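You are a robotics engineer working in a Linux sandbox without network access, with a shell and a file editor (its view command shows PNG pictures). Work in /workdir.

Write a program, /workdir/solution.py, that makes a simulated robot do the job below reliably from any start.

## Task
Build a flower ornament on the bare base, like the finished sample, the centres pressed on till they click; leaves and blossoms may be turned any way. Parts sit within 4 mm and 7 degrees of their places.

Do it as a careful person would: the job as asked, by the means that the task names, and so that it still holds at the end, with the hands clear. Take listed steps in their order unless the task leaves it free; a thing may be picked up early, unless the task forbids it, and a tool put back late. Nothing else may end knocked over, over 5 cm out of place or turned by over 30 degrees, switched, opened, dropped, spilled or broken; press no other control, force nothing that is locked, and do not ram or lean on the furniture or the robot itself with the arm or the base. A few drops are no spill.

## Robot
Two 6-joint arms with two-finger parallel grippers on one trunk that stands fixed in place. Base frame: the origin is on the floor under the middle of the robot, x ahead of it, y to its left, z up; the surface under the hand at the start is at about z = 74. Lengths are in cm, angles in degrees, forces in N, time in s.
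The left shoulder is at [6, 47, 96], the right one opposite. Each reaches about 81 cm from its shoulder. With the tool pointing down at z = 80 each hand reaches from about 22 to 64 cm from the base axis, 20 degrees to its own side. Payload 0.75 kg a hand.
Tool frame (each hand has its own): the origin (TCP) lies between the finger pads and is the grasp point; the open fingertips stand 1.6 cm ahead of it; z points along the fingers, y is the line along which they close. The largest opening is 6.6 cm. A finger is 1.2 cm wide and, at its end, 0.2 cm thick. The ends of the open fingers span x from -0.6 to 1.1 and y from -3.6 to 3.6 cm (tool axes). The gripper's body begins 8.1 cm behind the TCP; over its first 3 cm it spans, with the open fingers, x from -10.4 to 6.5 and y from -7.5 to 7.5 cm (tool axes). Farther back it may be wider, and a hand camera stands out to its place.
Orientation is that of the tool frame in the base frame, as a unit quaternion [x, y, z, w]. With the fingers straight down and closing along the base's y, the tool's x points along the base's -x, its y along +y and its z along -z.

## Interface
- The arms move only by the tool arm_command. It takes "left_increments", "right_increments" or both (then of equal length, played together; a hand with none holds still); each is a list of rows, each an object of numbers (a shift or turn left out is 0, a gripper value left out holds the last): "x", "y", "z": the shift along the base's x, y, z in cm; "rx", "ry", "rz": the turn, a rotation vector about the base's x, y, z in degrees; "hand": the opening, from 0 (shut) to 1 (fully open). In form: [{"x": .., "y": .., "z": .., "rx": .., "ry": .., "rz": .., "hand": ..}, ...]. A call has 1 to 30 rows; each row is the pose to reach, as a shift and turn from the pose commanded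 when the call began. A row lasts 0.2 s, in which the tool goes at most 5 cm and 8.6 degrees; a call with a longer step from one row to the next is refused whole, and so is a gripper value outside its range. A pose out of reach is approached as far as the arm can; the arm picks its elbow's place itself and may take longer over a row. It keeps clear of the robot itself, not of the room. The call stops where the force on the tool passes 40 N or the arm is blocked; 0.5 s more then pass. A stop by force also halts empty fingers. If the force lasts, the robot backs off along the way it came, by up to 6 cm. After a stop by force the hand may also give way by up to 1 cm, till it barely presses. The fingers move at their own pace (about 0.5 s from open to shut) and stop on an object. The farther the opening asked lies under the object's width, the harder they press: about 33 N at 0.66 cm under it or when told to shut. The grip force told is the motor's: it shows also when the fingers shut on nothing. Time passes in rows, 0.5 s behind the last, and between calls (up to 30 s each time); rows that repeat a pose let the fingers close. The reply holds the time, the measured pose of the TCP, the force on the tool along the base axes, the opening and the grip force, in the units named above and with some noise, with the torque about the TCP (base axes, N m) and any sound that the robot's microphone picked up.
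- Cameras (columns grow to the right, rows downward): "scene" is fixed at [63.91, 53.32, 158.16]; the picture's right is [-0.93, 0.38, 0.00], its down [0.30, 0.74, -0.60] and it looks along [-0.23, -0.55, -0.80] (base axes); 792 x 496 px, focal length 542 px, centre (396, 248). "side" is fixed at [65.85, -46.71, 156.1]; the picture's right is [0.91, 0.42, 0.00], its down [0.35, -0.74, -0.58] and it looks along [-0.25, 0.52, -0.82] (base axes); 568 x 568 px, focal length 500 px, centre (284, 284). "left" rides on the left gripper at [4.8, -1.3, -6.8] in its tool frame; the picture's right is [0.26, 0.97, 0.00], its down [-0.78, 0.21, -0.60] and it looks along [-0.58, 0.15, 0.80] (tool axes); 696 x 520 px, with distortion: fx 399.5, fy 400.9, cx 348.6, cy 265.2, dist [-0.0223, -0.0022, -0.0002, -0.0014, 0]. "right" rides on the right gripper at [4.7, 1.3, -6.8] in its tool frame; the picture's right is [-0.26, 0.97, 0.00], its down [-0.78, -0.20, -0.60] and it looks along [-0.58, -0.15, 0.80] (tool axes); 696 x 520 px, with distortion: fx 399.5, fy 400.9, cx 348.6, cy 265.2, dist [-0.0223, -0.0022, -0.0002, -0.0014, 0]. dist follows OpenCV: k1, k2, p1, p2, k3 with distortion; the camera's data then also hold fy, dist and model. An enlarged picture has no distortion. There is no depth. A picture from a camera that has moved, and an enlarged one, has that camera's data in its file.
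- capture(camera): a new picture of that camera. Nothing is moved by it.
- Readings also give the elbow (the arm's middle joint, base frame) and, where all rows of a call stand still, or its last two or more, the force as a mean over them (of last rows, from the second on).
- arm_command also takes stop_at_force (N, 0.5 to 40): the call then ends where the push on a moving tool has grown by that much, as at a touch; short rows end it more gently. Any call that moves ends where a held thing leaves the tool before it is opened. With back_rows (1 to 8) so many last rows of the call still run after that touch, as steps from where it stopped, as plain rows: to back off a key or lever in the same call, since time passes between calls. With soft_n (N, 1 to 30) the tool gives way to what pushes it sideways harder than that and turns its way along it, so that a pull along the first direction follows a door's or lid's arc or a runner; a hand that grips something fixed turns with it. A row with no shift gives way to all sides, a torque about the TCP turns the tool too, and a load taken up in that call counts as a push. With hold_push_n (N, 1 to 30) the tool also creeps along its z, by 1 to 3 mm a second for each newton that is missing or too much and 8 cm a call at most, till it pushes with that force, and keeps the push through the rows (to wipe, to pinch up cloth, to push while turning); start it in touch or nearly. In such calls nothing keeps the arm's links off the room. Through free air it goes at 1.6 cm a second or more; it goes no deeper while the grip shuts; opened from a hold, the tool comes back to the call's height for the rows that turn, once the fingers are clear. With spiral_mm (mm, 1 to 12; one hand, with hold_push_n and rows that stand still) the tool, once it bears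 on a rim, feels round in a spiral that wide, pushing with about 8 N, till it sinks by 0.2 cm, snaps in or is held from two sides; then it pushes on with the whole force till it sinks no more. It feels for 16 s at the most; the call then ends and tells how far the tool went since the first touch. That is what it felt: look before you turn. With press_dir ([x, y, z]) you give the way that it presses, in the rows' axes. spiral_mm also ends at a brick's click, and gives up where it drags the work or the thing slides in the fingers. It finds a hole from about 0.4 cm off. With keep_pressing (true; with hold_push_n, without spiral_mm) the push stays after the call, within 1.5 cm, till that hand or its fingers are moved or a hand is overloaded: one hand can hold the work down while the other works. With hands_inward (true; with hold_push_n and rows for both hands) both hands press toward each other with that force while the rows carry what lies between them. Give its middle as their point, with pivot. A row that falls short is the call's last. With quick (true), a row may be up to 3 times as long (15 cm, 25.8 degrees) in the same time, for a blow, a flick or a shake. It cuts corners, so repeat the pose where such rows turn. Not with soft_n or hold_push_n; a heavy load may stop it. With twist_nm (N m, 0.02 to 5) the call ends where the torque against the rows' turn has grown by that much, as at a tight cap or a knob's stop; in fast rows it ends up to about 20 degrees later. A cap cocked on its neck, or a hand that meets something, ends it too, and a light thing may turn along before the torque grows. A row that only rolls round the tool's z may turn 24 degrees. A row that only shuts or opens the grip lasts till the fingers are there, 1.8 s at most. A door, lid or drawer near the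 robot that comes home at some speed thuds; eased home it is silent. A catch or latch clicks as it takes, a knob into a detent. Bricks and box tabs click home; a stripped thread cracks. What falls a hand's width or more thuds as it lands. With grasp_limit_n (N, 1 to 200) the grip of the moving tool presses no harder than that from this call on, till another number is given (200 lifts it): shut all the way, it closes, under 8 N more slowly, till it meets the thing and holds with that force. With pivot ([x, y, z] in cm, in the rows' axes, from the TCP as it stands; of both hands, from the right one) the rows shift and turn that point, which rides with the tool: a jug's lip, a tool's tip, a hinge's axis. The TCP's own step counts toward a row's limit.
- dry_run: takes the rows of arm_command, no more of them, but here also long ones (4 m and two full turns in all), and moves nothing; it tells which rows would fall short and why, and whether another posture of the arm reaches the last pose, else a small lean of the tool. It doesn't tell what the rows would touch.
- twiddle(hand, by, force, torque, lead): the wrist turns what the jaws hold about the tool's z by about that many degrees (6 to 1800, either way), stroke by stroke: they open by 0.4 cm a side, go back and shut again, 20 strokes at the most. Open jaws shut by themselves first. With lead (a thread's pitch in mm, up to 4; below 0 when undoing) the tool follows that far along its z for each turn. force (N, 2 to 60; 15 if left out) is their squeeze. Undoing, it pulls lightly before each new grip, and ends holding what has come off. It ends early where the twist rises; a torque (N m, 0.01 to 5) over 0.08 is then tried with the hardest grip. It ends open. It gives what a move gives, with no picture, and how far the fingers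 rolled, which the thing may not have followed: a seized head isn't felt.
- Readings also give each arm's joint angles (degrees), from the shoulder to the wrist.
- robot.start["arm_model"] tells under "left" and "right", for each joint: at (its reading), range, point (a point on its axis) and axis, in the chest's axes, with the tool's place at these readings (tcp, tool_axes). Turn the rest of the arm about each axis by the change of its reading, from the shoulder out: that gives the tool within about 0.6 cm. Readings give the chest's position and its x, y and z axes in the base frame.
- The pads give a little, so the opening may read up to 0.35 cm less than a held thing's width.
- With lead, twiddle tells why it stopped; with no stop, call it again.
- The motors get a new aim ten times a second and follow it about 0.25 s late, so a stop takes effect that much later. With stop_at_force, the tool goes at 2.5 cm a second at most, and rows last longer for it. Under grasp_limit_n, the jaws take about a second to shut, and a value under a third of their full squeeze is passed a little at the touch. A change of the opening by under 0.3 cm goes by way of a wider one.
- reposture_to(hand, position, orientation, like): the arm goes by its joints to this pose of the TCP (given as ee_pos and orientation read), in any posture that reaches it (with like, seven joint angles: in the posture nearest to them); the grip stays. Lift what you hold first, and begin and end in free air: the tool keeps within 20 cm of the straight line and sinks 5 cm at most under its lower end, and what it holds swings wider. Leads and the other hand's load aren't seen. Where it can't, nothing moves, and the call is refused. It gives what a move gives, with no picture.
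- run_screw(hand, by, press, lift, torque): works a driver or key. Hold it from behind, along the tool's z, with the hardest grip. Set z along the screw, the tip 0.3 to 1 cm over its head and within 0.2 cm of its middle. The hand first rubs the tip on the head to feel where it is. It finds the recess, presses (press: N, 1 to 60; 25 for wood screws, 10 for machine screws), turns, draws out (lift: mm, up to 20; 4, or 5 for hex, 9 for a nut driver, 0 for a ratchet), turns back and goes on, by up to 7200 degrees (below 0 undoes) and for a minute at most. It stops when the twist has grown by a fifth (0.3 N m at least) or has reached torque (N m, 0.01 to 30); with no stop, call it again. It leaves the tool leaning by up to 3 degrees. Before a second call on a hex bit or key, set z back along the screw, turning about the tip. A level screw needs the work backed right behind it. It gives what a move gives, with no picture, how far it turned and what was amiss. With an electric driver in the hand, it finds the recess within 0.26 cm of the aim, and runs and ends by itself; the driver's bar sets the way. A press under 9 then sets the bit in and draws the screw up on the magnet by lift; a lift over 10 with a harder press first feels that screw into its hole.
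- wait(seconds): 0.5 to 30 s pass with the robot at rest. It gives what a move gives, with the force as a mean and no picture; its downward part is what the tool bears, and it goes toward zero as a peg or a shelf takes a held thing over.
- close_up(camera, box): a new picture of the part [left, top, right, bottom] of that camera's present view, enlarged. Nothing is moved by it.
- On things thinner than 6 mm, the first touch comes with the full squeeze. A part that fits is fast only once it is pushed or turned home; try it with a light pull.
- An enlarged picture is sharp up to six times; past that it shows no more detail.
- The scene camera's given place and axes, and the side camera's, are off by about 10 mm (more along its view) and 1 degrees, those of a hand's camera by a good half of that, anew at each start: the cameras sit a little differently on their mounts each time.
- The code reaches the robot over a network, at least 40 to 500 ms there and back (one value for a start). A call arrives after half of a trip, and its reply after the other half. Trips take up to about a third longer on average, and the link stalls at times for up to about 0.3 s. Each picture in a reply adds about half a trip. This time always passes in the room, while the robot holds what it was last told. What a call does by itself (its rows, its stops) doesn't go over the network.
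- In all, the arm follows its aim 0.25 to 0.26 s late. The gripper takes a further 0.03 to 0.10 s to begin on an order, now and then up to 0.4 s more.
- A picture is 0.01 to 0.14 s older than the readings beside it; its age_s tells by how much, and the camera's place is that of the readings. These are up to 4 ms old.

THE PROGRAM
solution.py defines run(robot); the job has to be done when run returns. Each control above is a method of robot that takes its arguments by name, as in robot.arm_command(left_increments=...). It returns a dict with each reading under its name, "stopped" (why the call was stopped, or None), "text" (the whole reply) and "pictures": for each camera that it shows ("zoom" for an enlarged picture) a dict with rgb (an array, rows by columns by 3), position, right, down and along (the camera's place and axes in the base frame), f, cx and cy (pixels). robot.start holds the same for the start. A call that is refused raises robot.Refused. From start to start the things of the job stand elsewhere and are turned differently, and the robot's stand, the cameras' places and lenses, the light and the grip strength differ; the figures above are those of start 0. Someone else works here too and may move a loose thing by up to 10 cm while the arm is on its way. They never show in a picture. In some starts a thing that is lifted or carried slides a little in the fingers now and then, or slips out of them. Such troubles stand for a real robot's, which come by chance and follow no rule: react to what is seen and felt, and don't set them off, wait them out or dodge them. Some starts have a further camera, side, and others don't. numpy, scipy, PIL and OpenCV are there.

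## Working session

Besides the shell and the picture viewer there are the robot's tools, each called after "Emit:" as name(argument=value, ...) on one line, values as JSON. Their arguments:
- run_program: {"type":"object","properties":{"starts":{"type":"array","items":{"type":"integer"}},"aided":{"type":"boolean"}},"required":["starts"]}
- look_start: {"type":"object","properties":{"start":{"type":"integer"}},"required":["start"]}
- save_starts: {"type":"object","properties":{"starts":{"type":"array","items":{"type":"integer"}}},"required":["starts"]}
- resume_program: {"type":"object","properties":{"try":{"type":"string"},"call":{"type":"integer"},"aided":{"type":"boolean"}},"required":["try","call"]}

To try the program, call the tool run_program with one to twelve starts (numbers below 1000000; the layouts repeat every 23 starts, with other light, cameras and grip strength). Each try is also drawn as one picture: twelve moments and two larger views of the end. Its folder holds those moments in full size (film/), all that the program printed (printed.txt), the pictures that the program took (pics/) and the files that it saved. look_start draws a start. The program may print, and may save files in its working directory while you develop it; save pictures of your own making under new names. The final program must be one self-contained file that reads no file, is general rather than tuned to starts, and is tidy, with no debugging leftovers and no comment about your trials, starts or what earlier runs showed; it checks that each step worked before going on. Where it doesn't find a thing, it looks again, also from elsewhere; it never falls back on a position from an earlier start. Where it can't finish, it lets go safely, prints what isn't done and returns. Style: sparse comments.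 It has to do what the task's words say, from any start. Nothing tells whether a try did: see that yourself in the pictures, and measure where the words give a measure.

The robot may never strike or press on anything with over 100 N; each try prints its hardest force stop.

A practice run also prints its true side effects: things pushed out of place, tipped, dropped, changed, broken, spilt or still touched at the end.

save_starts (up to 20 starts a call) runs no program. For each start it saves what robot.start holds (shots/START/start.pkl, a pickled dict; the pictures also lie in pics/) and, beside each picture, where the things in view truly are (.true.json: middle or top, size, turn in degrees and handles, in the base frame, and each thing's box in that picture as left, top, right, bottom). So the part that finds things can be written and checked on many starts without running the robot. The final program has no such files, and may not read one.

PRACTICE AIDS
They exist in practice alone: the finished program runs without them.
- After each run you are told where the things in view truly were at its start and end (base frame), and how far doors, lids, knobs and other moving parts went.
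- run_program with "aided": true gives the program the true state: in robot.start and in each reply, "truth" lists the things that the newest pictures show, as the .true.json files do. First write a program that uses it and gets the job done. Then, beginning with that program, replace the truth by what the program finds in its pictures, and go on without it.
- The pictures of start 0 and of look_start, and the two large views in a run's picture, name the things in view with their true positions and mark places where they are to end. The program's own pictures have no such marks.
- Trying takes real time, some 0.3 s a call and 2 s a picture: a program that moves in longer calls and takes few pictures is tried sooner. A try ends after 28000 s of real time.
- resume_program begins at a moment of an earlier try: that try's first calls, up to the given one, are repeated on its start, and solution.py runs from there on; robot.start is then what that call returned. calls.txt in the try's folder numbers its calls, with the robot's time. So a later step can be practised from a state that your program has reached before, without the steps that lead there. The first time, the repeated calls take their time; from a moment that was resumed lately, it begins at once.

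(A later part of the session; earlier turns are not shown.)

```bash
cd /workdir && cat src/20_vision.py
```

```text
# ---------------------------------------------------------------- outline fitting

def doubt(shift, angle):
    """Covariance of a pose in its own axes, from deviations in cm and degrees."""
    return np.diag(np.r_[np.broadcast_to(shift, 3), np.radians(np.broadcast_to(angle, 3))] ** 2)


def difference(A, B):
    D = inverse(A) @ B
    return np.r_[D[:3, 3], rotvec(D[:3, :3])]


class Body:
    """A frame whose pose relative to its parent is uncertain (with a covariance) or given (without)."""
    flat = False

    def __init__(self, local, covariance=None, parent=None, shape=None, colour=None):
        self.local, self.prior = np.array(local), np.array(local)
        self.parent, self.shape, self.colour = parent, shape, colour
        self.covariance = self.spread = covariance

    @property
    def origin(self):
        return self

    @property
    def T(self):
        return self.local if self.parent is None else self.parent.T @ self.local

    def chain(self):
        return [self] + (self.parent.chain() if self.parent else [])

    def assume(self, local, covariance):
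        self.local, self.prior, self.covariance = np.array(local), np.array(local), covariance


class Twin(Body):
    """A held part as one view saw it: the same place in the hand, wherever the hand has gone since."""
    origin = None
    local = property(lambda self: self.origin.local)
    covariance = property(lambda self: self.origin.covariance)

    def __init__(self, part):
        self.origin, self.parent, self.shape, self.colour = part, part.parent, part.shape, part.colour


class View:
    """An undistorted picture, seen from the body of its camera."""

    def __init__(self, picture, camera, gain, blockers=()):
        self.camera, self.blockers = camera, list(blockers)
        self.f, self.centre = picture["f"], np.array([picture["cx"], picture["cy"]], float)
        self.picture, self.gain, self.cache = picture, np.float32(gain / 255), {}
        self.size = np.array(picture["rgb"].shape[1::-1])

    @property
    def rgb(self):
        if "rgb" not in self.cache:
            raw = self.picture["rgb"].astype(np.float32)
            gain = self.gain + (self.gain.max() - self.gain) * ramp(raw, 200, 250)  # glare has lost its colour cast
            self.cache["rgb"] = cv2.GaussianBlur(raw * gain, (0, 0), 0.8)
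        return self.cache["rgb"]

    @property
    def hsv(self):
        if "hsv" not in self.cache:
            self.cache["hsv"] = cv2.cvtColor(self.rgb, cv2.COLOR_RGB2HSV)
        return self.cache["hsv"]

    @property
    def feature(self):
        """Brightness and two colour contrasts, in which edges are sought."""
        if "feature" not in self.cache:
            r, g, b = cv2.split(np.sqrt(self.rgb + 0.02))
            self.cache["feature"] = cv2.merge([(r + g + b) / 3, 1.3 * (r - g), 0.9 * (g - b)])
        return self.cache["feature"]

    def project(self, points):
        local = apply(inverse(self.camera.T), points)
        depth = local[..., 2]
        return self.centre + self.f * local[..., :2] / np.maximum(depth, 0.1)[..., None], depth

    def rays(self, uv):
        xy = (np.asarray(uv, float) - self.centre) / self.f
        return np.concatenate([xy, np.ones_like(xy[..., :1])], -1) @ self.camera.T[:3, :3].T

    def on_plane(self, uv, height):
        origin, rays = self.camera.T[:3, 3], self.rays(uv)
        return origin + rays * ((height - origin[2]) / np.minimum(rays[..., 2], -1e-3))[..., None]

    def inside(self, uv, margin=0):
        return np.all((uv >= margin) & (uv <= self.size - 1 - margin), -1)

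    def likeness(self, colour):
        """How well each pixel matches a colour, from 0 to 1."""
        if colour not in self.cache:
            h, s, v = cv2.split(self.hsv)
            if colour == "white":
                m = ramp(s, 0.34, 0.22) * ramp(v, 0.25, 0.45)
            elif colour == "dark":
                m = ramp(v, 0.9, 0.1)
            elif colour == "glare":
                m = ramp(self.picture["rgb"].max(2).astype(np.float32), 215, 235)
            else:
                low, high, dull, vivid = COLOURS[colour]
                off = np.abs(wrap(h - (low + high) / 2)) - (high - low) / 2
                m = ramp(off, 8, 0) * ramp(s, dull, vivid) * ramp(s * v, 0.02, 0.05)
            self.cache[colour] = m.astype(np.float32)
        return self.cache[colour]

    def edges(self, shrink):
        """Edge strength across eight directions, in a picture made smaller."""
        if shrink not in self.cache:
            small = cv2.resize(self.feature, None, fx=1 / shrink, fy=1 / shrink, interpolation=cv2.INTER_AREA)
            gx, gy = (cv2.Sobel(small, cv2.CV_32F, *d) / 4 for d in ((1, 0), (0, 1)))
            total = np.sqrt((gx * gx + gy * gy).sum(2))
            maps = []
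            for a in np.arange(8) * np.pi / 8:
                across = np.linalg.norm(gx * np.float32(np.cos(a)) + gy * np.float32(np.sin(a)), axis=2)
                maps.append(cv2.GaussianBlur((across / (total + 1e-6)) ** 6 * total / (total + 0.05), (0, 0), 0.8))
            self.cache[shrink] = np.array(maps)
        return self.cache[shrink]


def ramp(x, zero, one):
    return np.clip((x - zero) / (one - zero), 0, 1)


def pick_pixels(image, uv):
    uv = uv.astype(np.float32)
    return cv2.remap(image, uv[..., 0], uv[..., 1], cv2.INTER_LINEAR, borderMode=cv2.BORDER_REPLICATE)


class Patch:
    """The picture of one convex piece of a body."""

    def __init__(self, view, points):
        uv, depth = view.project(points)
        front = depth > 0.8
        self.seen = front.sum() > 2
        if not self.seen:
            return
        uv, depth, points = uv[front], depth[front], points[front]
        order = cv2.convexHull(uv.astype(np.float32), returnPoints=False)[:, 0]
        self.uv, self.depth, self.points = uv[order], depth[order], points[order]
        self.side = np.roll(self.uv, -1, 0) - self.uv
        self.length = np.linalg.norm(self.side, axis=1) + 1e-9
        self.normal = np.column_stack([self.side[:, 1], -self.side[:, 0]]) / self.length[:, None]
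        self.offset = (self.normal * self.uv).sum(1)
        self.seen = len(order) > 2 and bool(np.all(self.uv.max(0) > -200) and np.all(self.uv.min(0) < view.size + 200))

    def distance(self, uv):
        return (uv @ self.normal.T - self.offset).max(1)

    def border(self, step):
        ends = np.cumsum(self.length)
        along = np.arange(step / 2, min(ends[-1], 4000 * step), step)
        i = np.searchsorted(ends, along)
        j = (i + 1) % len(ends)
        t = 1 - (ends[i] - along) / self.length[i]
        w = t / self.depth[j] / (t / self.depth[j] + (1 - t) / self.depth[i])
        points = self.points[i] + w[:, None] * (self.points[j] - self.points[i])
        return points, self.uv[i] + t[:, None] * self.side[i], self.normal[i]


def patches(view, body):
    T = body.T
    return [p for p in (Patch(view, apply(T, piece)) for piece in body.shape.pieces) if p.seen]


def hidden(view, body, points):
    """Which of these points lie behind another body."""
    covered, origin = np.zeros(len(points), bool), view.camera.T[:3, 3]
    far = np.linalg.norm(points - origin, axis=1)
    rays = (points - origin) / far[:, None]
    others = [(other.T, other.shape) for other in view.blockers if body is None or other.origin is not body.origin]
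    middles = np.reshape([T[:3, :3] @ shape.middle + T[:3, 3] for T, shape in others], (-1, 3)) - origin
    depth = middles @ rays.T
    apart = (middles ** 2).sum(1)[:, None] - depth ** 2 + (depth - np.clip(depth, 0, far)) ** 2
    close = apart < (np.array([shape.radius for _, shape in others])[:, None] + 0.5) ** 2
    for k in np.flatnonzero(close.any(1)):
        (T, shape), near = others[k], np.flatnonzero(close[k])
        eye, along = apply(inverse(T), origin), rays[near] @ T[:3, :3]
        for faces in shape.faces:
            slope = along @ faces[:, :3].T
            at = (shape.halo - faces[:, :3] @ eye - faces[:, 3]) / np.where(np.abs(slope) < 1e-9, 1e-9, slope)
            enter, leave = np.where(slope < -1e-9, at, 0).max(1), np.where(slope < -1e-9, np.inf, at).min(1)
            covered[near] |= (enter < leave) & (enter < far[near]) & (leave > 1)
    return covered


def outline(view, body, step=5.0, margin=4):
    """Visible border samples of a body: points, pixels, outward normals, and whether they rim a hole."""
    own, T = patches(view, body), body.T
    eye = apply(inverse(T), view.camera.T[:3, 3])
    holes = [Patch(view, apply(T, rim)) for rim in body.shape.holes if unit(eye - rim.mean(0))[2] > 0.12]
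    found = [np.zeros((0, 8))]
    for p in own + [h for h in holes if h.seen]:
        is_hole = p not in own
        points, uv, normal = p.border(step / 2 if is_hole else step)
        keep = view.inside(uv, margin) & ((points - T[:3, 3]) @ T[:3, 2] > body.shape.exact_from)
        for other in own:
            if other is not p and not is_hole:
                keep &= other.distance(uv + normal) > 0
        found.append(np.column_stack([points, uv, normal, np.full(len(uv), is_hole)])[keep])
    found = np.vstack(found)
    found = found[~hidden(view, body, found[:, :3])]
    return found[:, :3], found[:, 3:5], found[:, 5:7], found[:, 7] > 0


def seek_edges(view, body, uv, normal, is_hole, reach):
    """The offset along each normal of the edge that best fits the body's colour, and its quality."""
    stride = max(1.0, reach / 12)
    n = int(np.ceil(reach / stride)) + 3
    s = np.arange(-n, n + 1) * stride
    line = uv[:, None] + s[None, :, None] * normal[:, None]
    feature, like = pick_pixels(view.feature, line), pick_pixels(view.likeness(body.colour), line)
    change = feature[:, 2:] - feature[:, :-2]
    strength = np.linalg.norm(change, axis=2)
    g = strength[:, 2:-2]
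    inner, outer = (like[:, :-6] + like[:, 1:-5]) / 2, (like[:, 6:] + like[:, 5:-1]) / 2
    if body.colour == "white":
        fits = (0.25 + 0.75 * inner) * np.where(change[:, 2:-2, 0] < 0, 1.0, 0.6)
    elif body.colour == "dark":
        fits = np.where(change[:, 2:-2, 0] > 0, 1.0, 0.1)
    else:
        fits = (0.06 + 0.94 * inner) * (1 - 0.7 * outer)
    fits[is_hole] = ((0.3 + 0.7 * outer) * np.where(change[:, 2:-2, 0] > 0, 1.0, 0.3))[is_hole]
    peak = (g >= strength[:, 1:-3]) & (g >= strength[:, 3:-1]) & view.inside(line[:, 3:-3], 2)
    quality = fits * peak * ramp(g, 0.008, 0.04) * (0.6 + 0.4 * ramp(g, 0.04, 0.25))
    best = np.argmax(quality * np.exp(-0.7 * (s[3:-3] / reach) ** 2), 1)
    row = np.arange(len(uv))
    before, at, after = (strength[row, best + k] for k in (1, 2, 3))
    fraction = np.clip(0.5 * (after - before) / np.maximum(2 * at - before - after, 1e-6), -0.5, 0.5)
    return s[best + 3] + fraction * stride, quality[row, best]


def leverage(free, body, points, slope):
    """How the points of a body move along their slopes when each free body moves."""
    J = np.zeros((len(points), 6 * len(free)))
    for b in body.chain():
        if b.origin in free:
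            T, k = b.T, 6 * free.index(b.origin)
            J[:, k:k + 6] = np.hstack([slope @ T[:3, :3], np.cross(points - T[:3, 3], slope) @ T[:3, :3]])
    return J


def adjust(matches, steps=3, also=()):
    """Moves the free bodies so that matched points land on their edges; gives them and their joint covariance."""
    ends = [b for m in matches for b in (m["body"], m["view"].camera)] + list(also)
    free = list(dict.fromkeys(b.origin for end in ends for b in end.chain() if b.covariance is not None))
    for _ in range(steps):
        H, g = np.zeros((6 * len(free),) * 2), np.zeros(6 * len(free))
        for i, b in enumerate(free):
            k, J = slice(6 * i, 6 * i + 6), np.eye(6)
            J[:3, :3] = b.prior[:3, :3].T @ b.local[:3, :3]
            pull = J.T @ np.linalg.inv(b.covariance)
            H[k, k] += pull @ J
            g[k] += pull @ difference(b.prior, b.local)
        for m in matches:
            view, points, normal = m["view"], apply(m["body"].T, m["points"]), m["normal"]
            uv, depth = view.project(points)
            error = ((uv - m["target"]) * normal).sum(1)
            slope = np.column_stack([view.f * normal, -((uv - view.centre) * normal).sum(1)])
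            slope = slope @ view.camera.T[:3, :3].T / depth[:, None]
            J = leverage(free, m["body"], points, slope) - leverage(free, view.camera, points, slope)
            w = m["weight"] / (1 + (error / m["scale"]) ** 2) ** 2
            H += J.T @ (J * w[:, None])
            g += J.T @ (w * error)
        spread = np.linalg.inv(H)
        step = -spread @ g
        for i, b in enumerate(free):
            k = slice(6 * i, 6 * i + 6)
            b.local, b.spread = b.local @ pose(step[k][:3], turn(step[k][3:])), spread[k, k]
    return free, spread


def fit(pairs, slack=(0.4, 0.25, 0.15, 0.08, 0.05), earlier=()):
    """Fits the bodies to their pictures together, and gives the matches; slack is how far each pass seeks, in cm."""
    for far in slack:
        matches = []
        for view, body in pairs:
            points, uv, normal, is_hole = outline(view, body)
            if len(uv) < 4:
                continue
            px = view.f / view.project(points)[1]
            rough = np.where(is_hole, 0.012, body.shape.rough)
            reach = float(np.clip(np.median(px) * max(far, 2 * body.shape.rough), 2.5, 60))
            offset, quality = seek_edges(view, body, uv, normal, is_hole, reach)
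            noise = np.hypot(0.5, rough * px)
            share = np.minimum(1, np.where(is_hole, 10.0, 5.0) / (0.6 * px))
            matches.append(dict(view=view, body=body, points=apply(inverse(body.T), points), normal=normal,
                                target=uv + offset[:, None] * normal, weight=quality * share / noise ** 2,
                                scale=np.maximum(2.2 * noise, 0.9 * far * px)))
        if matches:
            adjust(matches + list(earlier))
    return matches


def agreement(view, body, around=None):
    """The share of the visible outline (or of that around a point) that lies on a fitting edge, and its length in cm."""
    found = outline(view, body, 3.0)
    points, uv, normal, is_hole = found if around is None else (a[np.linalg.norm(found[0] - around, axis=1) < 3.4] for a in found)
    if len(uv) < 6:
        return 0.0, 0.0
    px = view.f / view.project(points)[1]
    near = np.hypot(1.3, 2.2 * body.shape.rough * px)
    offset, quality = seek_edges(view, body, uv, normal, is_hole, max(2.5, 1.5 * float(np.median(near))))
    length = np.where(is_hole, 1.5, 3.0) / px
    return float(np.average((np.abs(offset) < near) * ramp(quality, 0.08, 0.35), weights=length)), float(length.sum())


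def silhouette(view, body, shrink=1):
    mask = np.zeros(tuple(np.round(view.size[::-1] / shrink).astype(int)), np.uint8)
    for p in patches(view, body):
        corners = np.clip((p.uv + 0.5) / shrink - 0.5, -3e4, 3e4)
        cv2.fillConvexPoly(mask, np.round(corners * 16).astype(np.int32), 1, shift=4)
    return mask


def scan(view, body, radius, yaws=(0,)):
    """Seeks the body within radius cm of its place, at these turns, and moves it to the best match."""
    start = body.local.copy()
    px = view.f / max(2.0, np.median(view.project(apply(body.T, body.shape.cloud))[1]))
    shrink = int(np.clip(round(px * body.shape.grain), 1, 12))
    edges = view.edges(shrink)
    height, width = edges.shape[1:]
    like = cv2.resize(view.likeness(body.colour), (width, height), interpolation=cv2.INTER_AREA)
    n = int(min(radius * px / shrink + 2, 90))
    stack = np.pad(np.concatenate([edges, like[None]]), ((0, 0), (n + 4,) * 2, (n + 4,) * 2))
    windows = np.lib.stride_tricks.sliding_window_view(stack, (2 * n + 1, 2 * n + 1), (1, 2))
    dy, dx = np.mgrid[-n:n + 1, -n:n + 1]
    penalty = 0.12 * (dx * dx + dy * dy) / n ** 2
    best = (-1.0, None)
    for yaw in yaws:
        body.local = start @ pose(R=yawed(yaw))
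        points, uv, normal, is_hole = outline(view, body, 2.0 * shrink, 0)
        if len(uv) < 8:
            continue
        bins = np.round(np.arctan2(normal[:, 1], normal[:, 0]) / (np.pi / 8)).astype(int) % 8
        chosen = np.arange(0, len(uv), 1 + len(uv) // 100)
        rim, score = chosen[~is_hole[chosen]], 0.0
        terms = [(rim, 8, -2.0, 0.3)] if body.colour == "white" else [(rim, 8, -2.0, 0.7), (rim, 8, 2.0, -0.45)]
        for i, layer, out, weight in [(chosen, bins[chosen], 0.0, 1.0)] + terms:
            x, y = np.clip(np.round((uv[i] + 0.5) / shrink + 3.5 + out * normal[i]).astype(int), 0, (width + 7, height + 7)).T
            score = score + weight * windows[layer, y, x].sum(0)
        score = score / len(chosen) - penalty
        k = np.unravel_index(np.argmax(score), score.shape)
        if score[k] > best[0]:
            match = dict(view=view, body=body, points=apply(inverse(body.T), points), normal=normal,
                         target=uv + shrink * np.array([dx[k], dy[k]]), scale=1e4,
                         weight=np.full(len(uv), 30.0 / len(uv) / shrink ** 2))
            best = (float(score[k]), yaw, match)
    body.local = start
    if best[1] is not None:
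        body.local, body.prior = start @ pose(R=yawed(best[1])), body.prior @ pose(R=yawed(best[1]))
        adjust([best[2]])
    return best[0]
```

```bash
cd /workdir && cat src/30_arm.py src/40_calibration.py
```

```text
# ---------------------------------------------------------------- arm kinematics

class Kinematics:
    """Joints in radians: waist, shoulder, elbow, forearm roll, wrist pitch, wrist roll."""

    def __init__(self, model, chest):
        real = [i for i, (low, high) in enumerate(model["range"]) if high > low]
        self.real = real
        self.limits = np.radians(model["range"])[real]
        at, point = np.radians(model["at"])[real], np.array(model["point"])[real] + chest
        self.side = float(np.sign(model["axis"][0][2]))
        self.shoulder = point[1]
        upper, fore = point[2] - point[1], point[4] - point[2]
        self.upper, self.fore = np.linalg.norm(upper), np.linalg.norm(fore)
        self.hand = np.linalg.norm(np.array(model["tcp"]) + chest - point[4])
        self.kink = np.arctan2(upper @ toward(np.degrees(self.side * at[0])), upper[2]) - at[1]

    def frames(self, q):
        """The tool's pose, and a point on each joint's axis with that axis."""
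        R = turn([0, 0, self.side * q[0]])
        pitch = R[:, 1]
        elbow = self.shoulder + self.upper * (R @ [np.sin(q[1] + self.kink), 0, np.cos(q[1] + self.kink)])
        R = R @ turn([0, q[1] + q[2] - np.pi / 2, 0])
        wrist, along = elbow + self.fore * R[:, 0], R[:, 0]
        R = R @ turn([self.side * q[3], 0, 0])
        bend = R[:, 1]
        R = R @ turn([0, q[4], 0]) @ turn([self.side * q[5], 0, 0])
        tool = pose(wrist + self.hand * R[:, 0], np.column_stack([-R[:, 2], R[:, 1], R[:, 0]]))
        points = np.array([self.shoulder, self.shoulder, elbow, wrist, wrist, wrist])
        return tool, points, np.array([self.side * UP, pitch, pitch, self.side * along, bend, self.side * R[:, 0]])

    def forward(self, q):
        return self.frames(q)[0]

    def jacobian(self, q):
        tool, points, axes = self.frames(q)
        return np.vstack([np.cross(axes, tool[:3, 3] - points).T, axes.T])

    def solve(self, T, near=None):
        """Joints for a tool pose, elbow up, with the wrist nearest to a posture; None where out of reach."""
        w = T[:3, 3] - self.hand * T[:3, 2] - self.shoulder
        far = np.linalg.norm(w)
        if not 8 < far < self.upper + self.fore - 0.3:
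            return None
        lift = np.arccos((self.upper ** 2 + far ** 2 - self.fore ** 2) / (2 * self.upper * far))
        inner = np.arccos((self.upper ** 2 + self.fore ** 2 - far ** 2) / (2 * self.upper * self.fore))
        waist, shoulder = np.arctan2(w[1], w[0]), np.arctan2(flat(w), w[2]) - lift - self.kink
        elbow = np.pi - inner + self.kink
        M = (turn([0, 0, waist]) @ turn([0, shoulder + elbow - np.pi / 2, 0])).T @ np.column_stack([T[:3, 2], T[:3, 1], -T[:3, 0]])
        q = np.array([self.side * waist, shoulder, elbow, self.side * np.arctan2(M[1, 0], -M[2, 0]),
                      np.arccos(np.clip(M[0, 0], -1, 1)), self.side * np.arctan2(M[0, 1], M[0, 2])])
        flipped = np.r_[q[:3], wrap(q[3] + np.pi, 2 * np.pi), -q[4], wrap(q[5] + np.pi, 2 * np.pi)]
        return min(q, flipped, key=lambda j: abs(j[3] - (0 if near is None else near[3])))

    def load(self, q):
        """Roughly the torque of the arm's own weight on each joint, in N m."""
        tool, points, axes = self.frames(q)
        masses = ((0.8, (points[1] + points[2]) / 2, 1), (0.75, (points[2] + points[3]) / 2, 2),
                  (0.9, 0.55 * points[3] + 0.45 * tool[:3, 3], 5))
        return sum(-0.098 * kg * (np.cross(at - points, UP) * axes).sum(1) * (np.arange(6) <= last) for kg, at, last in masses)


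def camera_pose(picture):
    u, _, v = np.linalg.svd(np.column_stack([picture["right"], picture["down"], picture["along"]]))
    return pose(picture["position"], u @ v)


def moved_by(x):
    return pose(x[:3], turn(x[3:]))


class Arm:
    """One arm: its true pose from the readings, and commands that make up for sag and joint friction."""
    SAG = np.radians([0, 0.16, 0.11, 0.3, 0.4, 0])
    BAND = np.radians([0.2, 0.65, 0.45, 0.2, 0.2, 0.25])
    GIVE = np.radians([0.8, 0.24, 0.24, 1.0, 0.5, 1.0])
    # deviations of the calibration: six joint offsets, flex of four joints, the camera's mount
    UNSURE = np.r_[np.radians([1.5, 1.0, 1.0, 3.0, 3.0, 3.0, 0.05, 0.1, 0.3, 0.3]), 0.5, 0.5, 1.0, np.radians([0.7] * 3)]

    def __init__(self, robot, hand):
        self.robot, self.hand = robot, hand
        self.kin = Kinematics(robot.start["arm_model"][hand], np.array(robot.start["chest position"]))
        self.fix, self.tension = np.zeros(16), np.zeros(6)
        self.note(robot.start)
        self.nominal_mount = inverse(self.read) @ camera_pose(robot.start["pictures"][hand])
        self.aim, self.trust, self.held, self.heard = None, 0.0, None, ""
        self.anchor = self.frame = None

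    def bodies(self):
        """Fingers and palm as they stand. Their frame hangs on an anchor, which takes up the arm's error hereabouts."""
        T = self.T
        if self.anchor is None or np.linalg.norm(difference(self.anchor.prior, T) * [1, 1, 1, 30, 30, 30]) > 14:
            self.anchor, self.frame = Body(T, doubt(0.25, 0.4)), None
        local = inverse(self.anchor.prior) @ T
        if self.frame is None or np.abs(self.frame.prior - local).max() > 0.02:
            self.frame = Body(local, doubt(0.02, 0.08), self.anchor)
        if self.held:
            self.held.parent = self.frame
        _, elbow, wrist = self.kin.frames(self.joints)[1][1:4]
        links = [Body(pose(a, swing(UP, b - a)), shape=LINK) for a, b in ((self.kin.shoulder, elbow), (elbow, wrist))]
        return [Body(np.eye(4), None, self.frame, shape) for shape in (gripper(round(self.opening, 2)), PALM)] + links

    @property
    def bias(self):
        """Takes the tool's pose by the readings to that by the latest pictures."""
        return self.frame.T @ inverse(self.anchor.prior @ self.frame.prior)

    def note(self, reply):
        self.read = pose(reply[self.hand + "_ee_pos"], Rotation.from_quat(reply[self.hand + "_orientation"]).as_matrix())
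        self.q = np.radians(reply[self.hand + "_joint angles"])[self.kin.real]
        self.opening = reply[self.hand + "_opening"]
        self.force = np.array(reply.get(self.hand + "_mean force", reply[self.hand + "_contact_force"]))

    @staticmethod
    def offsets(load, fix):
        return fix[:6] + np.r_[0, fix[6:10], 0] * load

    def true(self, read, q):
        """The true pose of the tool, from the readings of its pose and of the joints."""
        return read @ inverse(self.kin.forward(q)) @ self.kin.forward(q + self.offsets(self.kin.load(q), self.fix))

    @property
    def T(self):
        return self.true(self.read, self.q)

    @property
    def mount(self):
        return self.nominal_mount @ moved_by(self.fix[10:])

    @property
    def joints(self):
        """The true joint angles; the tool's pose is read more finely than the joints themselves."""
        rough = self.q + self.offsets(self.kin.load(self.q), self.fix)
        fine = self.kin.solve(self.T, rough)
        return rough if fine is None or abs(rough[4]) < 0.12 else fine

    def command_for(self, joints, tension):
        load = self.kin.load(joints)
        return joints - self.offsets(load, self.fix) - self.SAG * load + tension

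    def send(self, commands, opening=None, **options):
        """Plays joint commands as rows; the first command is the one that holds now."""
        poses = [self.kin.forward(commands[0])]
        for a, b in zip(commands, commands[1:]):
            for n in range(1, 80):
                more = [self.kin.forward(a + (b - a) * (i + 1) / n) for i in range(n)]
                steps = np.array([difference(A, B) for A, B in zip(poses[-1:] + more, more)])
                if (np.linalg.norm(steps[:, :3], axis=1).max() < 4.0 and np.linalg.norm(steps[:, 3:], axis=1).max() < 0.14
                        and np.abs(b - a).max() < 0.17 * n):
                    break
            poses += more
        self.aim = commands[-1]
        for first in range(0, len(poses) - 1, 30):
            origin, rows = poses[first], []
            for T in poses[first + 1:first + 31]:
                values = np.r_[T[:3, 3] - origin[:3, 3], np.degrees(rotvec(T[:3, :3] @ origin[:3, :3].T))]
                rows.append(dict(zip(("x", "y", "z", "rx", "ry", "rz"), values.tolist())))
                if opening is not None:
                    rows[-1]["hand"] = float(np.clip(opening / 6.6, 0, 1))
            reply = self.robot.arm_command(**{self.hand + "_increments": rows}, **options)
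            self.note(reply)
            self.heard += " ".join(line for line in reply["text"].splitlines() if line.startswith("heard"))
            if "heard" in reply["text"] or reply["stopped"]: log("  !", self.hand, reply["stopped"], reply["text"].splitlines()[-1], self.opening)  #D
            if reply["stopped"]:
                self.aim, self.tension = None, np.zeros(6)
                raise Failed(f"the {self.hand} arm was stopped: {reply['stopped']}")

    def command_now(self):
        """The joint command that holds now: as it was sent, corrected by where the arm came to rest."""
        implied = self.command_for(self.joints, self.tension)
        return implied if self.aim is None else implied + self.trust * (self.aim - implied)

    def follow(self, path, opening=None, rest=0, gently=False):
        """Moves through true joint postures. gently: each joint first takes up its slack."""
        start = last = self.joints
        commands = [self.command_now()]
        for joints in path:
            step = joints - last
            before, self.tension = self.tension, np.where(np.abs(step) > 3e-4, np.sign(step) * self.BAND, self.tension)
            if gently and len(commands) == 1 and np.any(before * self.tension <= 0):
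                commands += [self.command_for(last, self.tension)] * 2
            commands.append(self.command_for(joints, self.tension))
            last = joints
        self.trust = 0.4 if np.abs(last - start).max() < 0.06 else 0.0
        self.send(commands + commands[-1:] * rest, opening)

    def line(self, goal, step=1.0):
        """The joint postures along a straight line from the present pose."""
        T, joints, path = self.T, self.joints, []
        way, spin = goal[:3, 3] - T[:3, 3], rotvec(goal[:3, :3] @ T[:3, :3].T)
        n = int(max(np.linalg.norm(way), 25 * np.linalg.norm(spin)) / step) + 1
        for i in range(1, n + 1):
            joints = self.kin.solve(pose(T[:3, 3] + way * i / n, turn(spin * i / n) @ T[:3, :3]), joints)
            if joints is None:
                raise Failed("out of reach")
            path.append(joints)
        return path

    def slide(self, goal, step=1.0, rest=1):
        self.follow(self.line(goal, step), rest=rest, gently=True)

    def descend(self, goal, drop, rise):
        """Comes straight down by drop to a pose, each joint always from the same side; rise: goes up there first."""
        high, low = (self.kin.solve(shifted(goal, up * UP), self.joints) for up in (drop, 0))
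        if high is None or low is None:
            raise Failed("out of reach")
        now, self.trust = self.command_now(), 1.0
        self.tension = np.where(low - high > -1e-6, self.BAND, -self.BAND)
        down = [self.command_for(joints, self.tension) for joints in np.linspace(high, low, int(drop / 0.35) + 2)]
        self.send([now] + [self.command_for(high, -1.2 * self.tension)] * 3 * rise + down + down[-1:])

    def grip(self, opening, newtons=200):
        self.send([self.command_now()] * 2, opening, grasp_limit_n=newtons)

    def press(self, forces, sound):
        """Adds these downward forces one after the other till the sound is heard, and takes them away again."""
        now, bend = self.command_now(), self.GIVE * (self.kin.jacobian(self.joints)[:3].T @ -UP) / 100
        self.aim = now
        for newtons in forces:
            if sound not in self.heard:
                self.send([self.aim, (self.aim + now + bend * newtons) / 2] + [now + bend * newtons] * 2)
                log("  press", newtons, self.T[:3, 3], self.force)  #D
        self.send([self.aim, (self.aim + now) / 2, now - bend, now - bend])
        return sound in self.heard

    def settle(self, goal, point, side, height, tries=5):
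        """Nudges the arm till a point of the tool is at its goal, and gives what is left of the way."""
        for attempt in range(tries + 1):
            miss = apply(goal, point) - apply(self.T, point)
            turned = np.degrees(np.linalg.norm(difference(goal, self.T)[3:]))
            if attempt == tries or (flat(miss) < side and abs(miss[2]) < height and turned < 1.5):
                return miss
            self.follow(self.line(goal, 0.5), rest=1, gently=flat(miss) > 0.4 or abs(miss[2]) > 0.4)


# ---------------------------------------------------------------- calibration

def whitener(covariance):
    return np.linalg.inv(np.linalg.cholesky(covariance))


class Calibration:
    """Finds the joint offsets and camera mounts of both arms from their pictures of the base and the fingers."""

    def __init__(self, arms, base):
        self.arms, self.base, self.guess = list(arms), base.copy(), base.copy()
        self.views, self.fingers = [], {}

    def add_view(self, arm, picture, camera):
        """camera: a body that was fitted to the base at its present estimate."""
        read = camera_pose(picture) @ inverse(arm.nominal_mount) @ inverse(arm.kin.forward(arm.q))
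        self.views.append((arm, read, arm.q, arm.kin.load(arm.q), inverse(self.base) @ camera.T,
                           whitener(camera.spread + doubt(0.03, 0.1))))

    def add_fingers(self, arm, camera):
        self.fingers[arm] = (camera.local, whitener(camera.spread + doubt(0.02, 0.2)))

    def solve(self):
        def unpack(x):
            fixes = {arm: x[3 + 16 * i:19 + 16 * i] * Arm.UNSURE for i, arm in enumerate(self.arms)}
            return self.guess @ pose([3 * x[0], 3 * x[1], 0], yawed(3 * x[2])), fixes

        def errors(x):
            base, fixes = unpack(x)
            mounts = {arm: arm.nominal_mount @ moved_by(fixes[arm][10:]) for arm in self.arms}
            rows = [white @ difference(base @ seen, read @ arm.kin.forward(q + arm.offsets(load, fixes[arm])) @ mounts[arm])
                    for arm, read, q, load, seen, white in self.views]
            return np.array(rows + [white @ difference(seen, mounts[arm]) for arm, (seen, white) in self.fingers.items()])

        shift = difference(self.guess, self.base)
        x = np.r_[shift[:2] / 3, np.degrees(shift[5]) / 3, np.concatenate([arm.fix / Arm.UNSURE for arm in self.arms])]
        for step in range(4):
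            e = errors(x)
            J = np.stack([(errors(x + 1e-4 * d) - e) / 1e-4 for d in np.eye(len(x))], -1).reshape(-1, len(x))
            w = np.repeat(1 / (1 + (e ** 2).sum(1) / 16 * (step > 0)), 6)
            x = x - np.linalg.solve(J.T @ (J * w[:, None]) + np.eye(len(x)), J.T @ (w * e.ravel()) + x)
        self.base, fixes = unpack(x)
        for arm in self.arms:
            arm.fix = fixes[arm]
        return np.linalg.norm(errors(x), axis=1)


def white_balance(picture):
    """Gains that turn the table to a middle grey."""
    view = View(picture, Body(camera_pose(picture)), np.ones(3))
    spots = np.array([(x, y, TABLE) for x in np.arange(22, 68, 0.7) for y in np.arange(-30, 30, 0.7)])
    uv, depth = view.project(spots)
    uv = uv[view.inside(uv, 2) & (depth > 1)].astype(int)
    colours = cv2.blur(view.rgb, (3, 3))[uv[:, 1], uv[:, 0]] + 0.004 if len(uv) > 200 else view.rgb[::8, ::8].reshape(-1, 3) + 0.004
    colours = colours[colours.mean(1) > 0.6 * np.percentile(colours.mean(1), 50)]
    tint = np.log(colours / colours.mean(1, keepdims=True))
    for keep in (70, 60):
        off = np.linalg.norm(tint - np.median(tint, 0), axis=1)
        near = off <= np.percentile(off, keep)
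        colours, tint = colours[near], tint[near]
    return 0.5 / np.median(colours.mean(1)) / np.exp(np.median(tint, 0))


def fit_fingers(arm, pictures, opening):
    """The camera's place in the tool frame, from the fingers in the mean of several pictures."""
    mean = np.mean([p["rgb"] / np.median(p["rgb"]) for p in pictures], 0) * 128
    picture, best = dict(pictures[0], rgb=mean), None
    fingers, camera = Body(np.eye(4), shape=gripper(opening), colour="dark"), Body(arm.mount)
    view = View(picture, camera, np.ones(3))
    for depth in np.arange(-2.4, 2.5, 0.6):
        view.camera = Body(arm.nominal_mount @ pose([0, 0, depth]), doubt((0.5, 0.5, 1.0), 0.7))
        scan(view, fingers, 1.8)
        view.camera.prior = arm.nominal_mount
        fit([(view, fingers)], (0.4, 0.3, 0.2, 0.1, 0.05, 0.03))
        score, length = agreement(view, fingers)
        if length > 6 and (best is None or score > best[0]):
            best = (score, view.camera)
    return best or (0.0, None)
```

```bash
cd /workdir && cat src/45_space.py src/50_finding.py
```

```text
# ---------------------------------------------------------------- keeping clear

class Part(Body):
    """A piece of the kit. Its parent is nothing while it is loose, a hand while it is held, else what it sits on."""

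    def __init__(self, kind, colour, length, T):
        super().__init__(T, None, None, STEMS[length] if length else SHAPES[kind], colour)
        self.kind, self.length, self.sort = kind, length, (kind, colour, length)
        self.score, self.seat, self.handy = 0.0, None, False
        self.unsure(0.6)

    def __str__(self):
        return f"the {self.length} cm stem" if self.length else f"the {self.colour} {self.kind}"

    @property
    def awry(self):
        return self.T[2, 2] < 0.99

    @property
    def middle(self):
        return apply(self.T, self.shape.middle)

    def unsure(self, shift):
        """Lets the next fit move the part along what it stands on, or freely if it does not stand."""
        turning = 10 if PERIOD[self.kind] else 0.1
        self.assume(self.local, doubt(shift, (10, 10, turning)) if self.awry else doubt((shift, shift, 0.08), (0.5, 0.5, turning)))


def resting(shape, place, R):
    """The pose of a shape that lies at a place, turned so."""
    return pose(place - R @ shape.middle * [1, 1, 0] - (shape.cloud @ R[2]).min() * UP, R)


def covers(block, points, margin=0.0):
    """Which points lie over or under a block."""
    return np.all(np.abs(apply(inverse(block.T), points)[..., :2]) < np.array(block.shape.block[:2]) / 2 + margin, -1)


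def balls_of(bodies):
    return np.vstack([[0, 0, 0, 0.0]] + [np.column_stack([apply(b.T, b.shape.balls[:, :3]), b.shape.balls[:, 3]]) for b in bodies])


def arm_balls(arm, joints, room):
    tool, points, _ = arm.kin.frames(joints)
    hand = ([(0, y, -9.2, 3.2) for y in (-5.5, -2, 2, 5.5)] + [(x, 0, -10.3, 3.0) for x in (-5, -8.5)] + [(4.7, 0, -7.3, 2.4)]
            + [(0, 0, z, 4.0) for z in (-13.5, -17, -20.5)]
            + [(0.3, s * (arm.opening / 2 + 0.55 * r), z, r) for s in (1, -1) for z, r in ((1, 0.7), (-0.4, 1.2), (-2.4, 1.9), (-5.2, 2.8))])
    hand = np.array(hand)
    links = np.vstack([np.linspace(points[1], points[2], 6), np.linspace(points[2], points[3], 7)])
    return np.vstack([np.column_stack([apply(tool, hand[:, :3]), hand[:, 3] + room]),
                      np.column_stack([links, np.full(len(links), 4.5 + room)])])


def segment_distance(points, a, b):
    t = np.clip((points - a) @ (b - a) / ((b - a) @ (b - a)), 0, 1)
    return np.linalg.norm(points - a - t[:, None] * (b - a), axis=1)


class Room:
    """What one arm has to keep clear of, with its fingers so far open and this load (balls in the tool frame)."""

    def __init__(self, arm, bodies, more_balls, opening, load=None):
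        self.arm, self.balls, self.load = arm, np.vstack([balls_of(bodies), more_balls]), load
        low, high, self.pad = hand_boxes(opening, arm.kin.side)
        self.middle, self.half = (low + high)[:, None] / 2, (high - low)[:, None] / 2
        self.corners = corners(low, high).reshape(-1, 3)
        blocks = [body for body in bodies if body.shape.block]
        self.sizes = np.array([body.shape.block for body in blocks])[:, None] / 2
        self.blocks = np.array([inverse(body.T @ pose(body.shape.block[2] / 2 * UP)) for body in blocks])

    def over(self, points):
        """How far each point is from the table and the blocks."""
        local = points @ self.blocks[:, :3, :3].transpose(0, 2, 1) + self.blocks[:, None, :3, 3]
        return np.minimum((np.abs(local) - self.sizes).max(2).min(0), points[:, 2] - TABLE)

    def clearance(self, joints, working=False):
        """The least distance to anything; working fingers may come right down to the table and the blocks."""
        tool, points, _ = self.arm.kin.frames(joints)
        local = apply(inverse(tool), self.balls[:, :3])
        near = ((local - [0, 0, -8]) ** 2).sum(1) < 400
        local, radius = local[near], self.balls[near, 3]
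        out = np.maximum(np.abs(local - self.middle) - self.half, 0)
        gaps = (np.sqrt((out * out).sum(2)) - radius).min(1, initial=9)
        floor = self.over(apply(tool, self.corners)).reshape(-1, 8).min(1)
        if working:
            floor[:8] = 4 * floor[:8] + 0.8
        least = [5.0, (np.minimum(gaps, floor) - self.pad).min(),
                 (segment_distance(self.balls[:, :3], points[2], points[3]) - self.balls[:, 3]).min() - 5]
        if self.load is not None:
            least.append((np.linalg.norm(local - self.load[:, None, :3], axis=2) - radius - self.load[:, 3:]).min(initial=9))
            least.append((self.over(apply(tool, self.load[:, :3])) - self.load[:, 3]).min())
        return float(min(least))

    def free(self, a, b, start, goal):
        """Whether the way between two postures is clear; less room is asked near the ends of the whole route."""
        n = int(np.abs(b - a) @ [55, 50, 45, 15, 20, 10] / 1.8) + 2
        for i in sorted(range(1, n + 1), key=lambda i: -(i & -i)):
            joints = a + (b - a) * i / n
            place = self.arm.kin.forward(joints)[:3, 3]
            wanted = min([2.2] + [room - 0.3 + 0.12 * np.linalg.norm(place - end) for end, room in (start, goal)])
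            if self.clearance(joints) < wanted:
                return False
        return True

    def route(self, a, b):
        """Postures to pass between a and b, or None."""
        kin = self.arm.kin
        ends = [(kin.forward(q)[:3, 3], self.clearance(q)) for q in (a, b)]

        def raised(q, up, back):
            T = kin.forward(q)
            wrist = T[:3, 3] - kin.hand * T[:3, 2] - kin.shoulder
            for more in (0, 3, 6, 10):
                higher = kin.solve(shifted(T, up * UP - (back + more) * toward(heading(wrist))), q)
                if higher is not None and ease(kin, higher, 0) > -3:
                    return higher if np.abs(higher - q)[3] < 0.6 else np.r_[higher[:3], q[3:]]

        ways = [(0, 0), (4, 0), (8, 0), (13, 0), (6, 6), (19, 3), (13, 12), (25, 8), (3, 10)]
        first, last = ([q if way == (0, 0) else raised(q, *way) for way in ways] for q in (a, b))
        first = [q for q in first if q is a or (q is not None and self.free(a, q, *ends))]
        last = [q for q in last if q is b or (q is not None and self.free(q, b, *ends))]
        pairs = sorted(itertools.product(first, last), key=lambda p: np.abs(p[0] - a)[:3].sum() + np.abs(p[1] - b)[:3].sum())
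        for p, q in pairs:
            if self.free(p, q, *ends):
                return [via for via in (p, q) if via is not a and via is not b]
        home = rest_posture(self.arm)
        p = next((q for q in first if self.free(q, home, *ends)), None)
        q = next((q for q in last if self.free(home, q, *ends)), None)
        return None if p is None or q is None else [via for via in (p, home, q) if via is not a and via is not b]


def ease(kin, joints, least_bend=11.0):
    """0 for a comfortable posture, less for one near the end of reach or with a stretched or twisted wrist."""
    if joints is None or np.any(joints < kin.limits[:, 0] + 0.06) or np.any(joints > kin.limits[:, 1] - [0.06, 0.005, 0.06, 0.06, 0.06, 0.06]):
        return -99.0
    elbow, roll, bend = np.degrees([joints[2] - kin.kink, abs(joints[3]), abs(joints[4])])
    if elbow < 16 or bend < least_bend or roll > 115 or abs(joints[5]) > 2.9:
        return -99.0
    return -(2.5 * ramp(elbow, 50, 16) ** 2 + 0.6 * ramp(roll, 25, 100) + ramp(bend, 2 * least_bend + 1, least_bend)
             + 0.8 * ramp(elbow, 125, 160))


def radial(arm, point):
    return heading(np.asarray(point) - arm.kin.shoulder)


def rest_posture(arm):
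    place = arm.kin.shoulder + [17, 9 * arm.kin.side, 11]
    return arm.kin.solve(pose(place, tool_axes(radial(arm, place), 5)))


# ---------------------------------------------------------------- finding things in a view

def table_grid(step, far=78.0):
    x, y = np.meshgrid(np.arange(15, far, step), np.arange(-45, 45, step), indexing="ij")
    return np.stack([x, y, np.full(x.shape, TABLE)], -1)


def laid_out(view, image, points):
    """What a picture shows at a grid of points, and which of them it has in view."""
    uv, depth = view.project(points)
    seen = view.inside(uv, 2) & (depth > 3)
    return pick_pixels(image, uv) * seen, seen


def peaks(score, least, apart, most):
    score, found = score.copy(), []
    while len(found) < most and score.max() > least:
        i, j = np.unravel_index(np.argmax(score), score.shape)
        found.append((i, j))
        cv2.circle(score, (int(j), int(i)), int(apart), -1.0, -1)
    return found


def frame_mean(values, seen, inner, outer):
    """The mean of what is seen between two squares round each cell, with these half widths in cells."""
    def total(layer, half):
        return cv2.boxFilter(np.float32(layer), -1, (2 * half + 1,) * 2, normalize=False, borderType=cv2.BORDER_CONSTANT) if half else 0
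    area = (2 * outer + 1) ** 2 - (inner > 0) * (2 * inner + 1) ** 2
    return (total(values * seen, outer) - total(values * seen, inner)) / np.maximum(total(seen, outer) - total(seen, inner), 0.5 * area)


def slab_guesses(view):
    """Rough poses of the clay slabs in a view."""
    grid = table_grid(0.5, 98) + 2 * UP
    clay = laid_out(view, view.likeness("clay"), grid)[0]
    around, yaws, scores = np.moveaxis(np.mgrid[-36:37, -36:37], 0, -1) * 0.5, np.arange(0, 180, 5), []
    for yaw in yaws:
        out = (np.abs(around @ yawed(yaw)[:2, :2]) - [14, 5.3]).max(-1)
        top, rim = out < 0, (out > 1) & (out < 3)
        scores.append(cv2.filter2D(clay, -1, np.float32(top / top.sum() - 0.7 * rim / rim.sum()), borderType=cv2.BORDER_CONSTANT))
    best, score, found = np.argmax(scores, 0), np.max(scores, 0), []
    while score.max() > 0.25 and len(found) < 3:
        k = np.unravel_index(np.argmax(score), score.shape)
        found.append(pose(grid[k] - 2 * UP, yawed(yaws[best[k]])))
        score[np.all(np.abs(apply(inverse(found[-1]), grid)[..., :2]) < [24, 10], -1)] = 0
    return found


def colour_at(view, image, points):
    values, seen = laid_out(view, image, np.asarray(points)[None])
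    return float(values.sum() / max(seen.sum(), 1))


def hole_darkness(view, T):
    spots = np.vstack([ring(0.25, BASE_TOP, *hole, n=6) for hole, _, _ in FLOWERS])
    return -colour_at(view, np.log(view.hsv[..., 2] + 0.02), apply(T, spots))


def bloom(view, T):
    """How much of the finished flowers shows on a slab at this pose."""
    return np.mean([colour_at(view, view.likeness(colour), apply(T, ring(1.9, FOOT + length - 1, *hole)))
                    for hole, length, colour in FLOWERS if colour != "white"])


def spots_of(view, kind, colour):
    """Places on the table where the colour stands out in a patch of the part's size."""
    inner, outer = {"blossom": (7, 13), "leaf": (4, 11), "heart": (5, 11), "centre": (2, 7)}[kind]
    grid = table_grid(0.25) + 0.7 * UP
    like, seen = laid_out(view, view.likeness(colour), grid)
    rays = grid - view.camera.T[:3, 3]
    far = np.linalg.norm(rays, axis=2)
    seen &= (rays[..., 2] < -0.3 * far) & (view.f > 4 * far)

    def contrast(layer):
        return frame_mean(layer, seen, 0, inner) - frame_mean(layer, seen, outer, outer + 3)

    if colour == "white":
        light = np.log(laid_out(view, view.rgb.min(2), grid)[0] + 0.02) + 0.7
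        lit_around = np.max([np.roll(frame_mean(light, seen, 0, 3), np.int32(17 * toward(a)[:2]), (0, 1)) for a in range(0, 360, 45)], 0)
        score = (frame_mean(like, seen, 0, inner) > 0.4) * (1.5 * contrast(light) + frame_mean(light, seen, 0, inner) - lit_around)
    else:
        score = contrast(like)
    return [grid[k] - 0.7 * UP for k in peaks(score * seen, 0.33, outer, 3 if kind == "blossom" else 8)]


def stem_spots(views):
    """Places where most views show something green and upright."""
    grid, votes, count = table_grid(0.25), 0, 0.4
    for view in views:
        levels = [laid_out(view, view.likeness("green"), grid + z * UP) for z in np.linspace(BASE_TOP + 0.5, 8.3, 5)]
        seen = np.all([s for _, s in levels], 0)
        votes, count = votes + seen * np.mean([like for like, _ in levels], 0) ** 2, count + seen
        view.cache.clear()
    return [grid[k] for k in peaks(cv2.GaussianBlur(np.float32(votes / count), (0, 0), 1.5), 0.3, 13, 12)]


def all_turns(part, step=12):
    return np.arange(-PERIOD[part.kind] / 2, PERIOD[part.kind] / 2, step) if PERIOD[part.kind] else (0,)


def mean_agreement(views, body):
    """The agreement over several views, and the longest stretch of outline that one of them shows."""
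    shares, lengths = np.transpose([agreement(view, body) for view in views])
    return float(shares @ lengths / (lengths.sum() + 1e-6)), float(lengths.max())


def likelihood(view, part):
    """How sure it is that a view shows this part just here, from 0 to 1."""
    share, length = agreement(view, part)
    if part.kind == "centre":
        top = apply(part.T, np.vstack([ring(0.2, 1.3, n=4), ring(0.7, 1.1, n=8)]))
        share *= ramp(colour_at(view, np.maximum(view.likeness("yellow"), view.hsv[..., 2] > 0.9), top), 0.5, 0.9)
    return share * min(1, length / (4 * part.shape.radius))


def recognise(view, kind, colour, spot):
    """The part that fits best near a spot on the table, with its score."""
    part, px = Part(kind, colour, pose(spot)), view.f / view.project(spot)[1]
    if scan(view, part, 1.3, all_turns(part)) > 0.3:
        fit([(view, part)], (0.3, 0.2, 0.12, 0.08))
        part.score = likelihood(view, part) * min(1, 0.5 + px / 22)
    log("  spot", kind, colour, part.T[:2, 3], heading(part.T[:3, 0]), px, part.score)  #D
    return part
```

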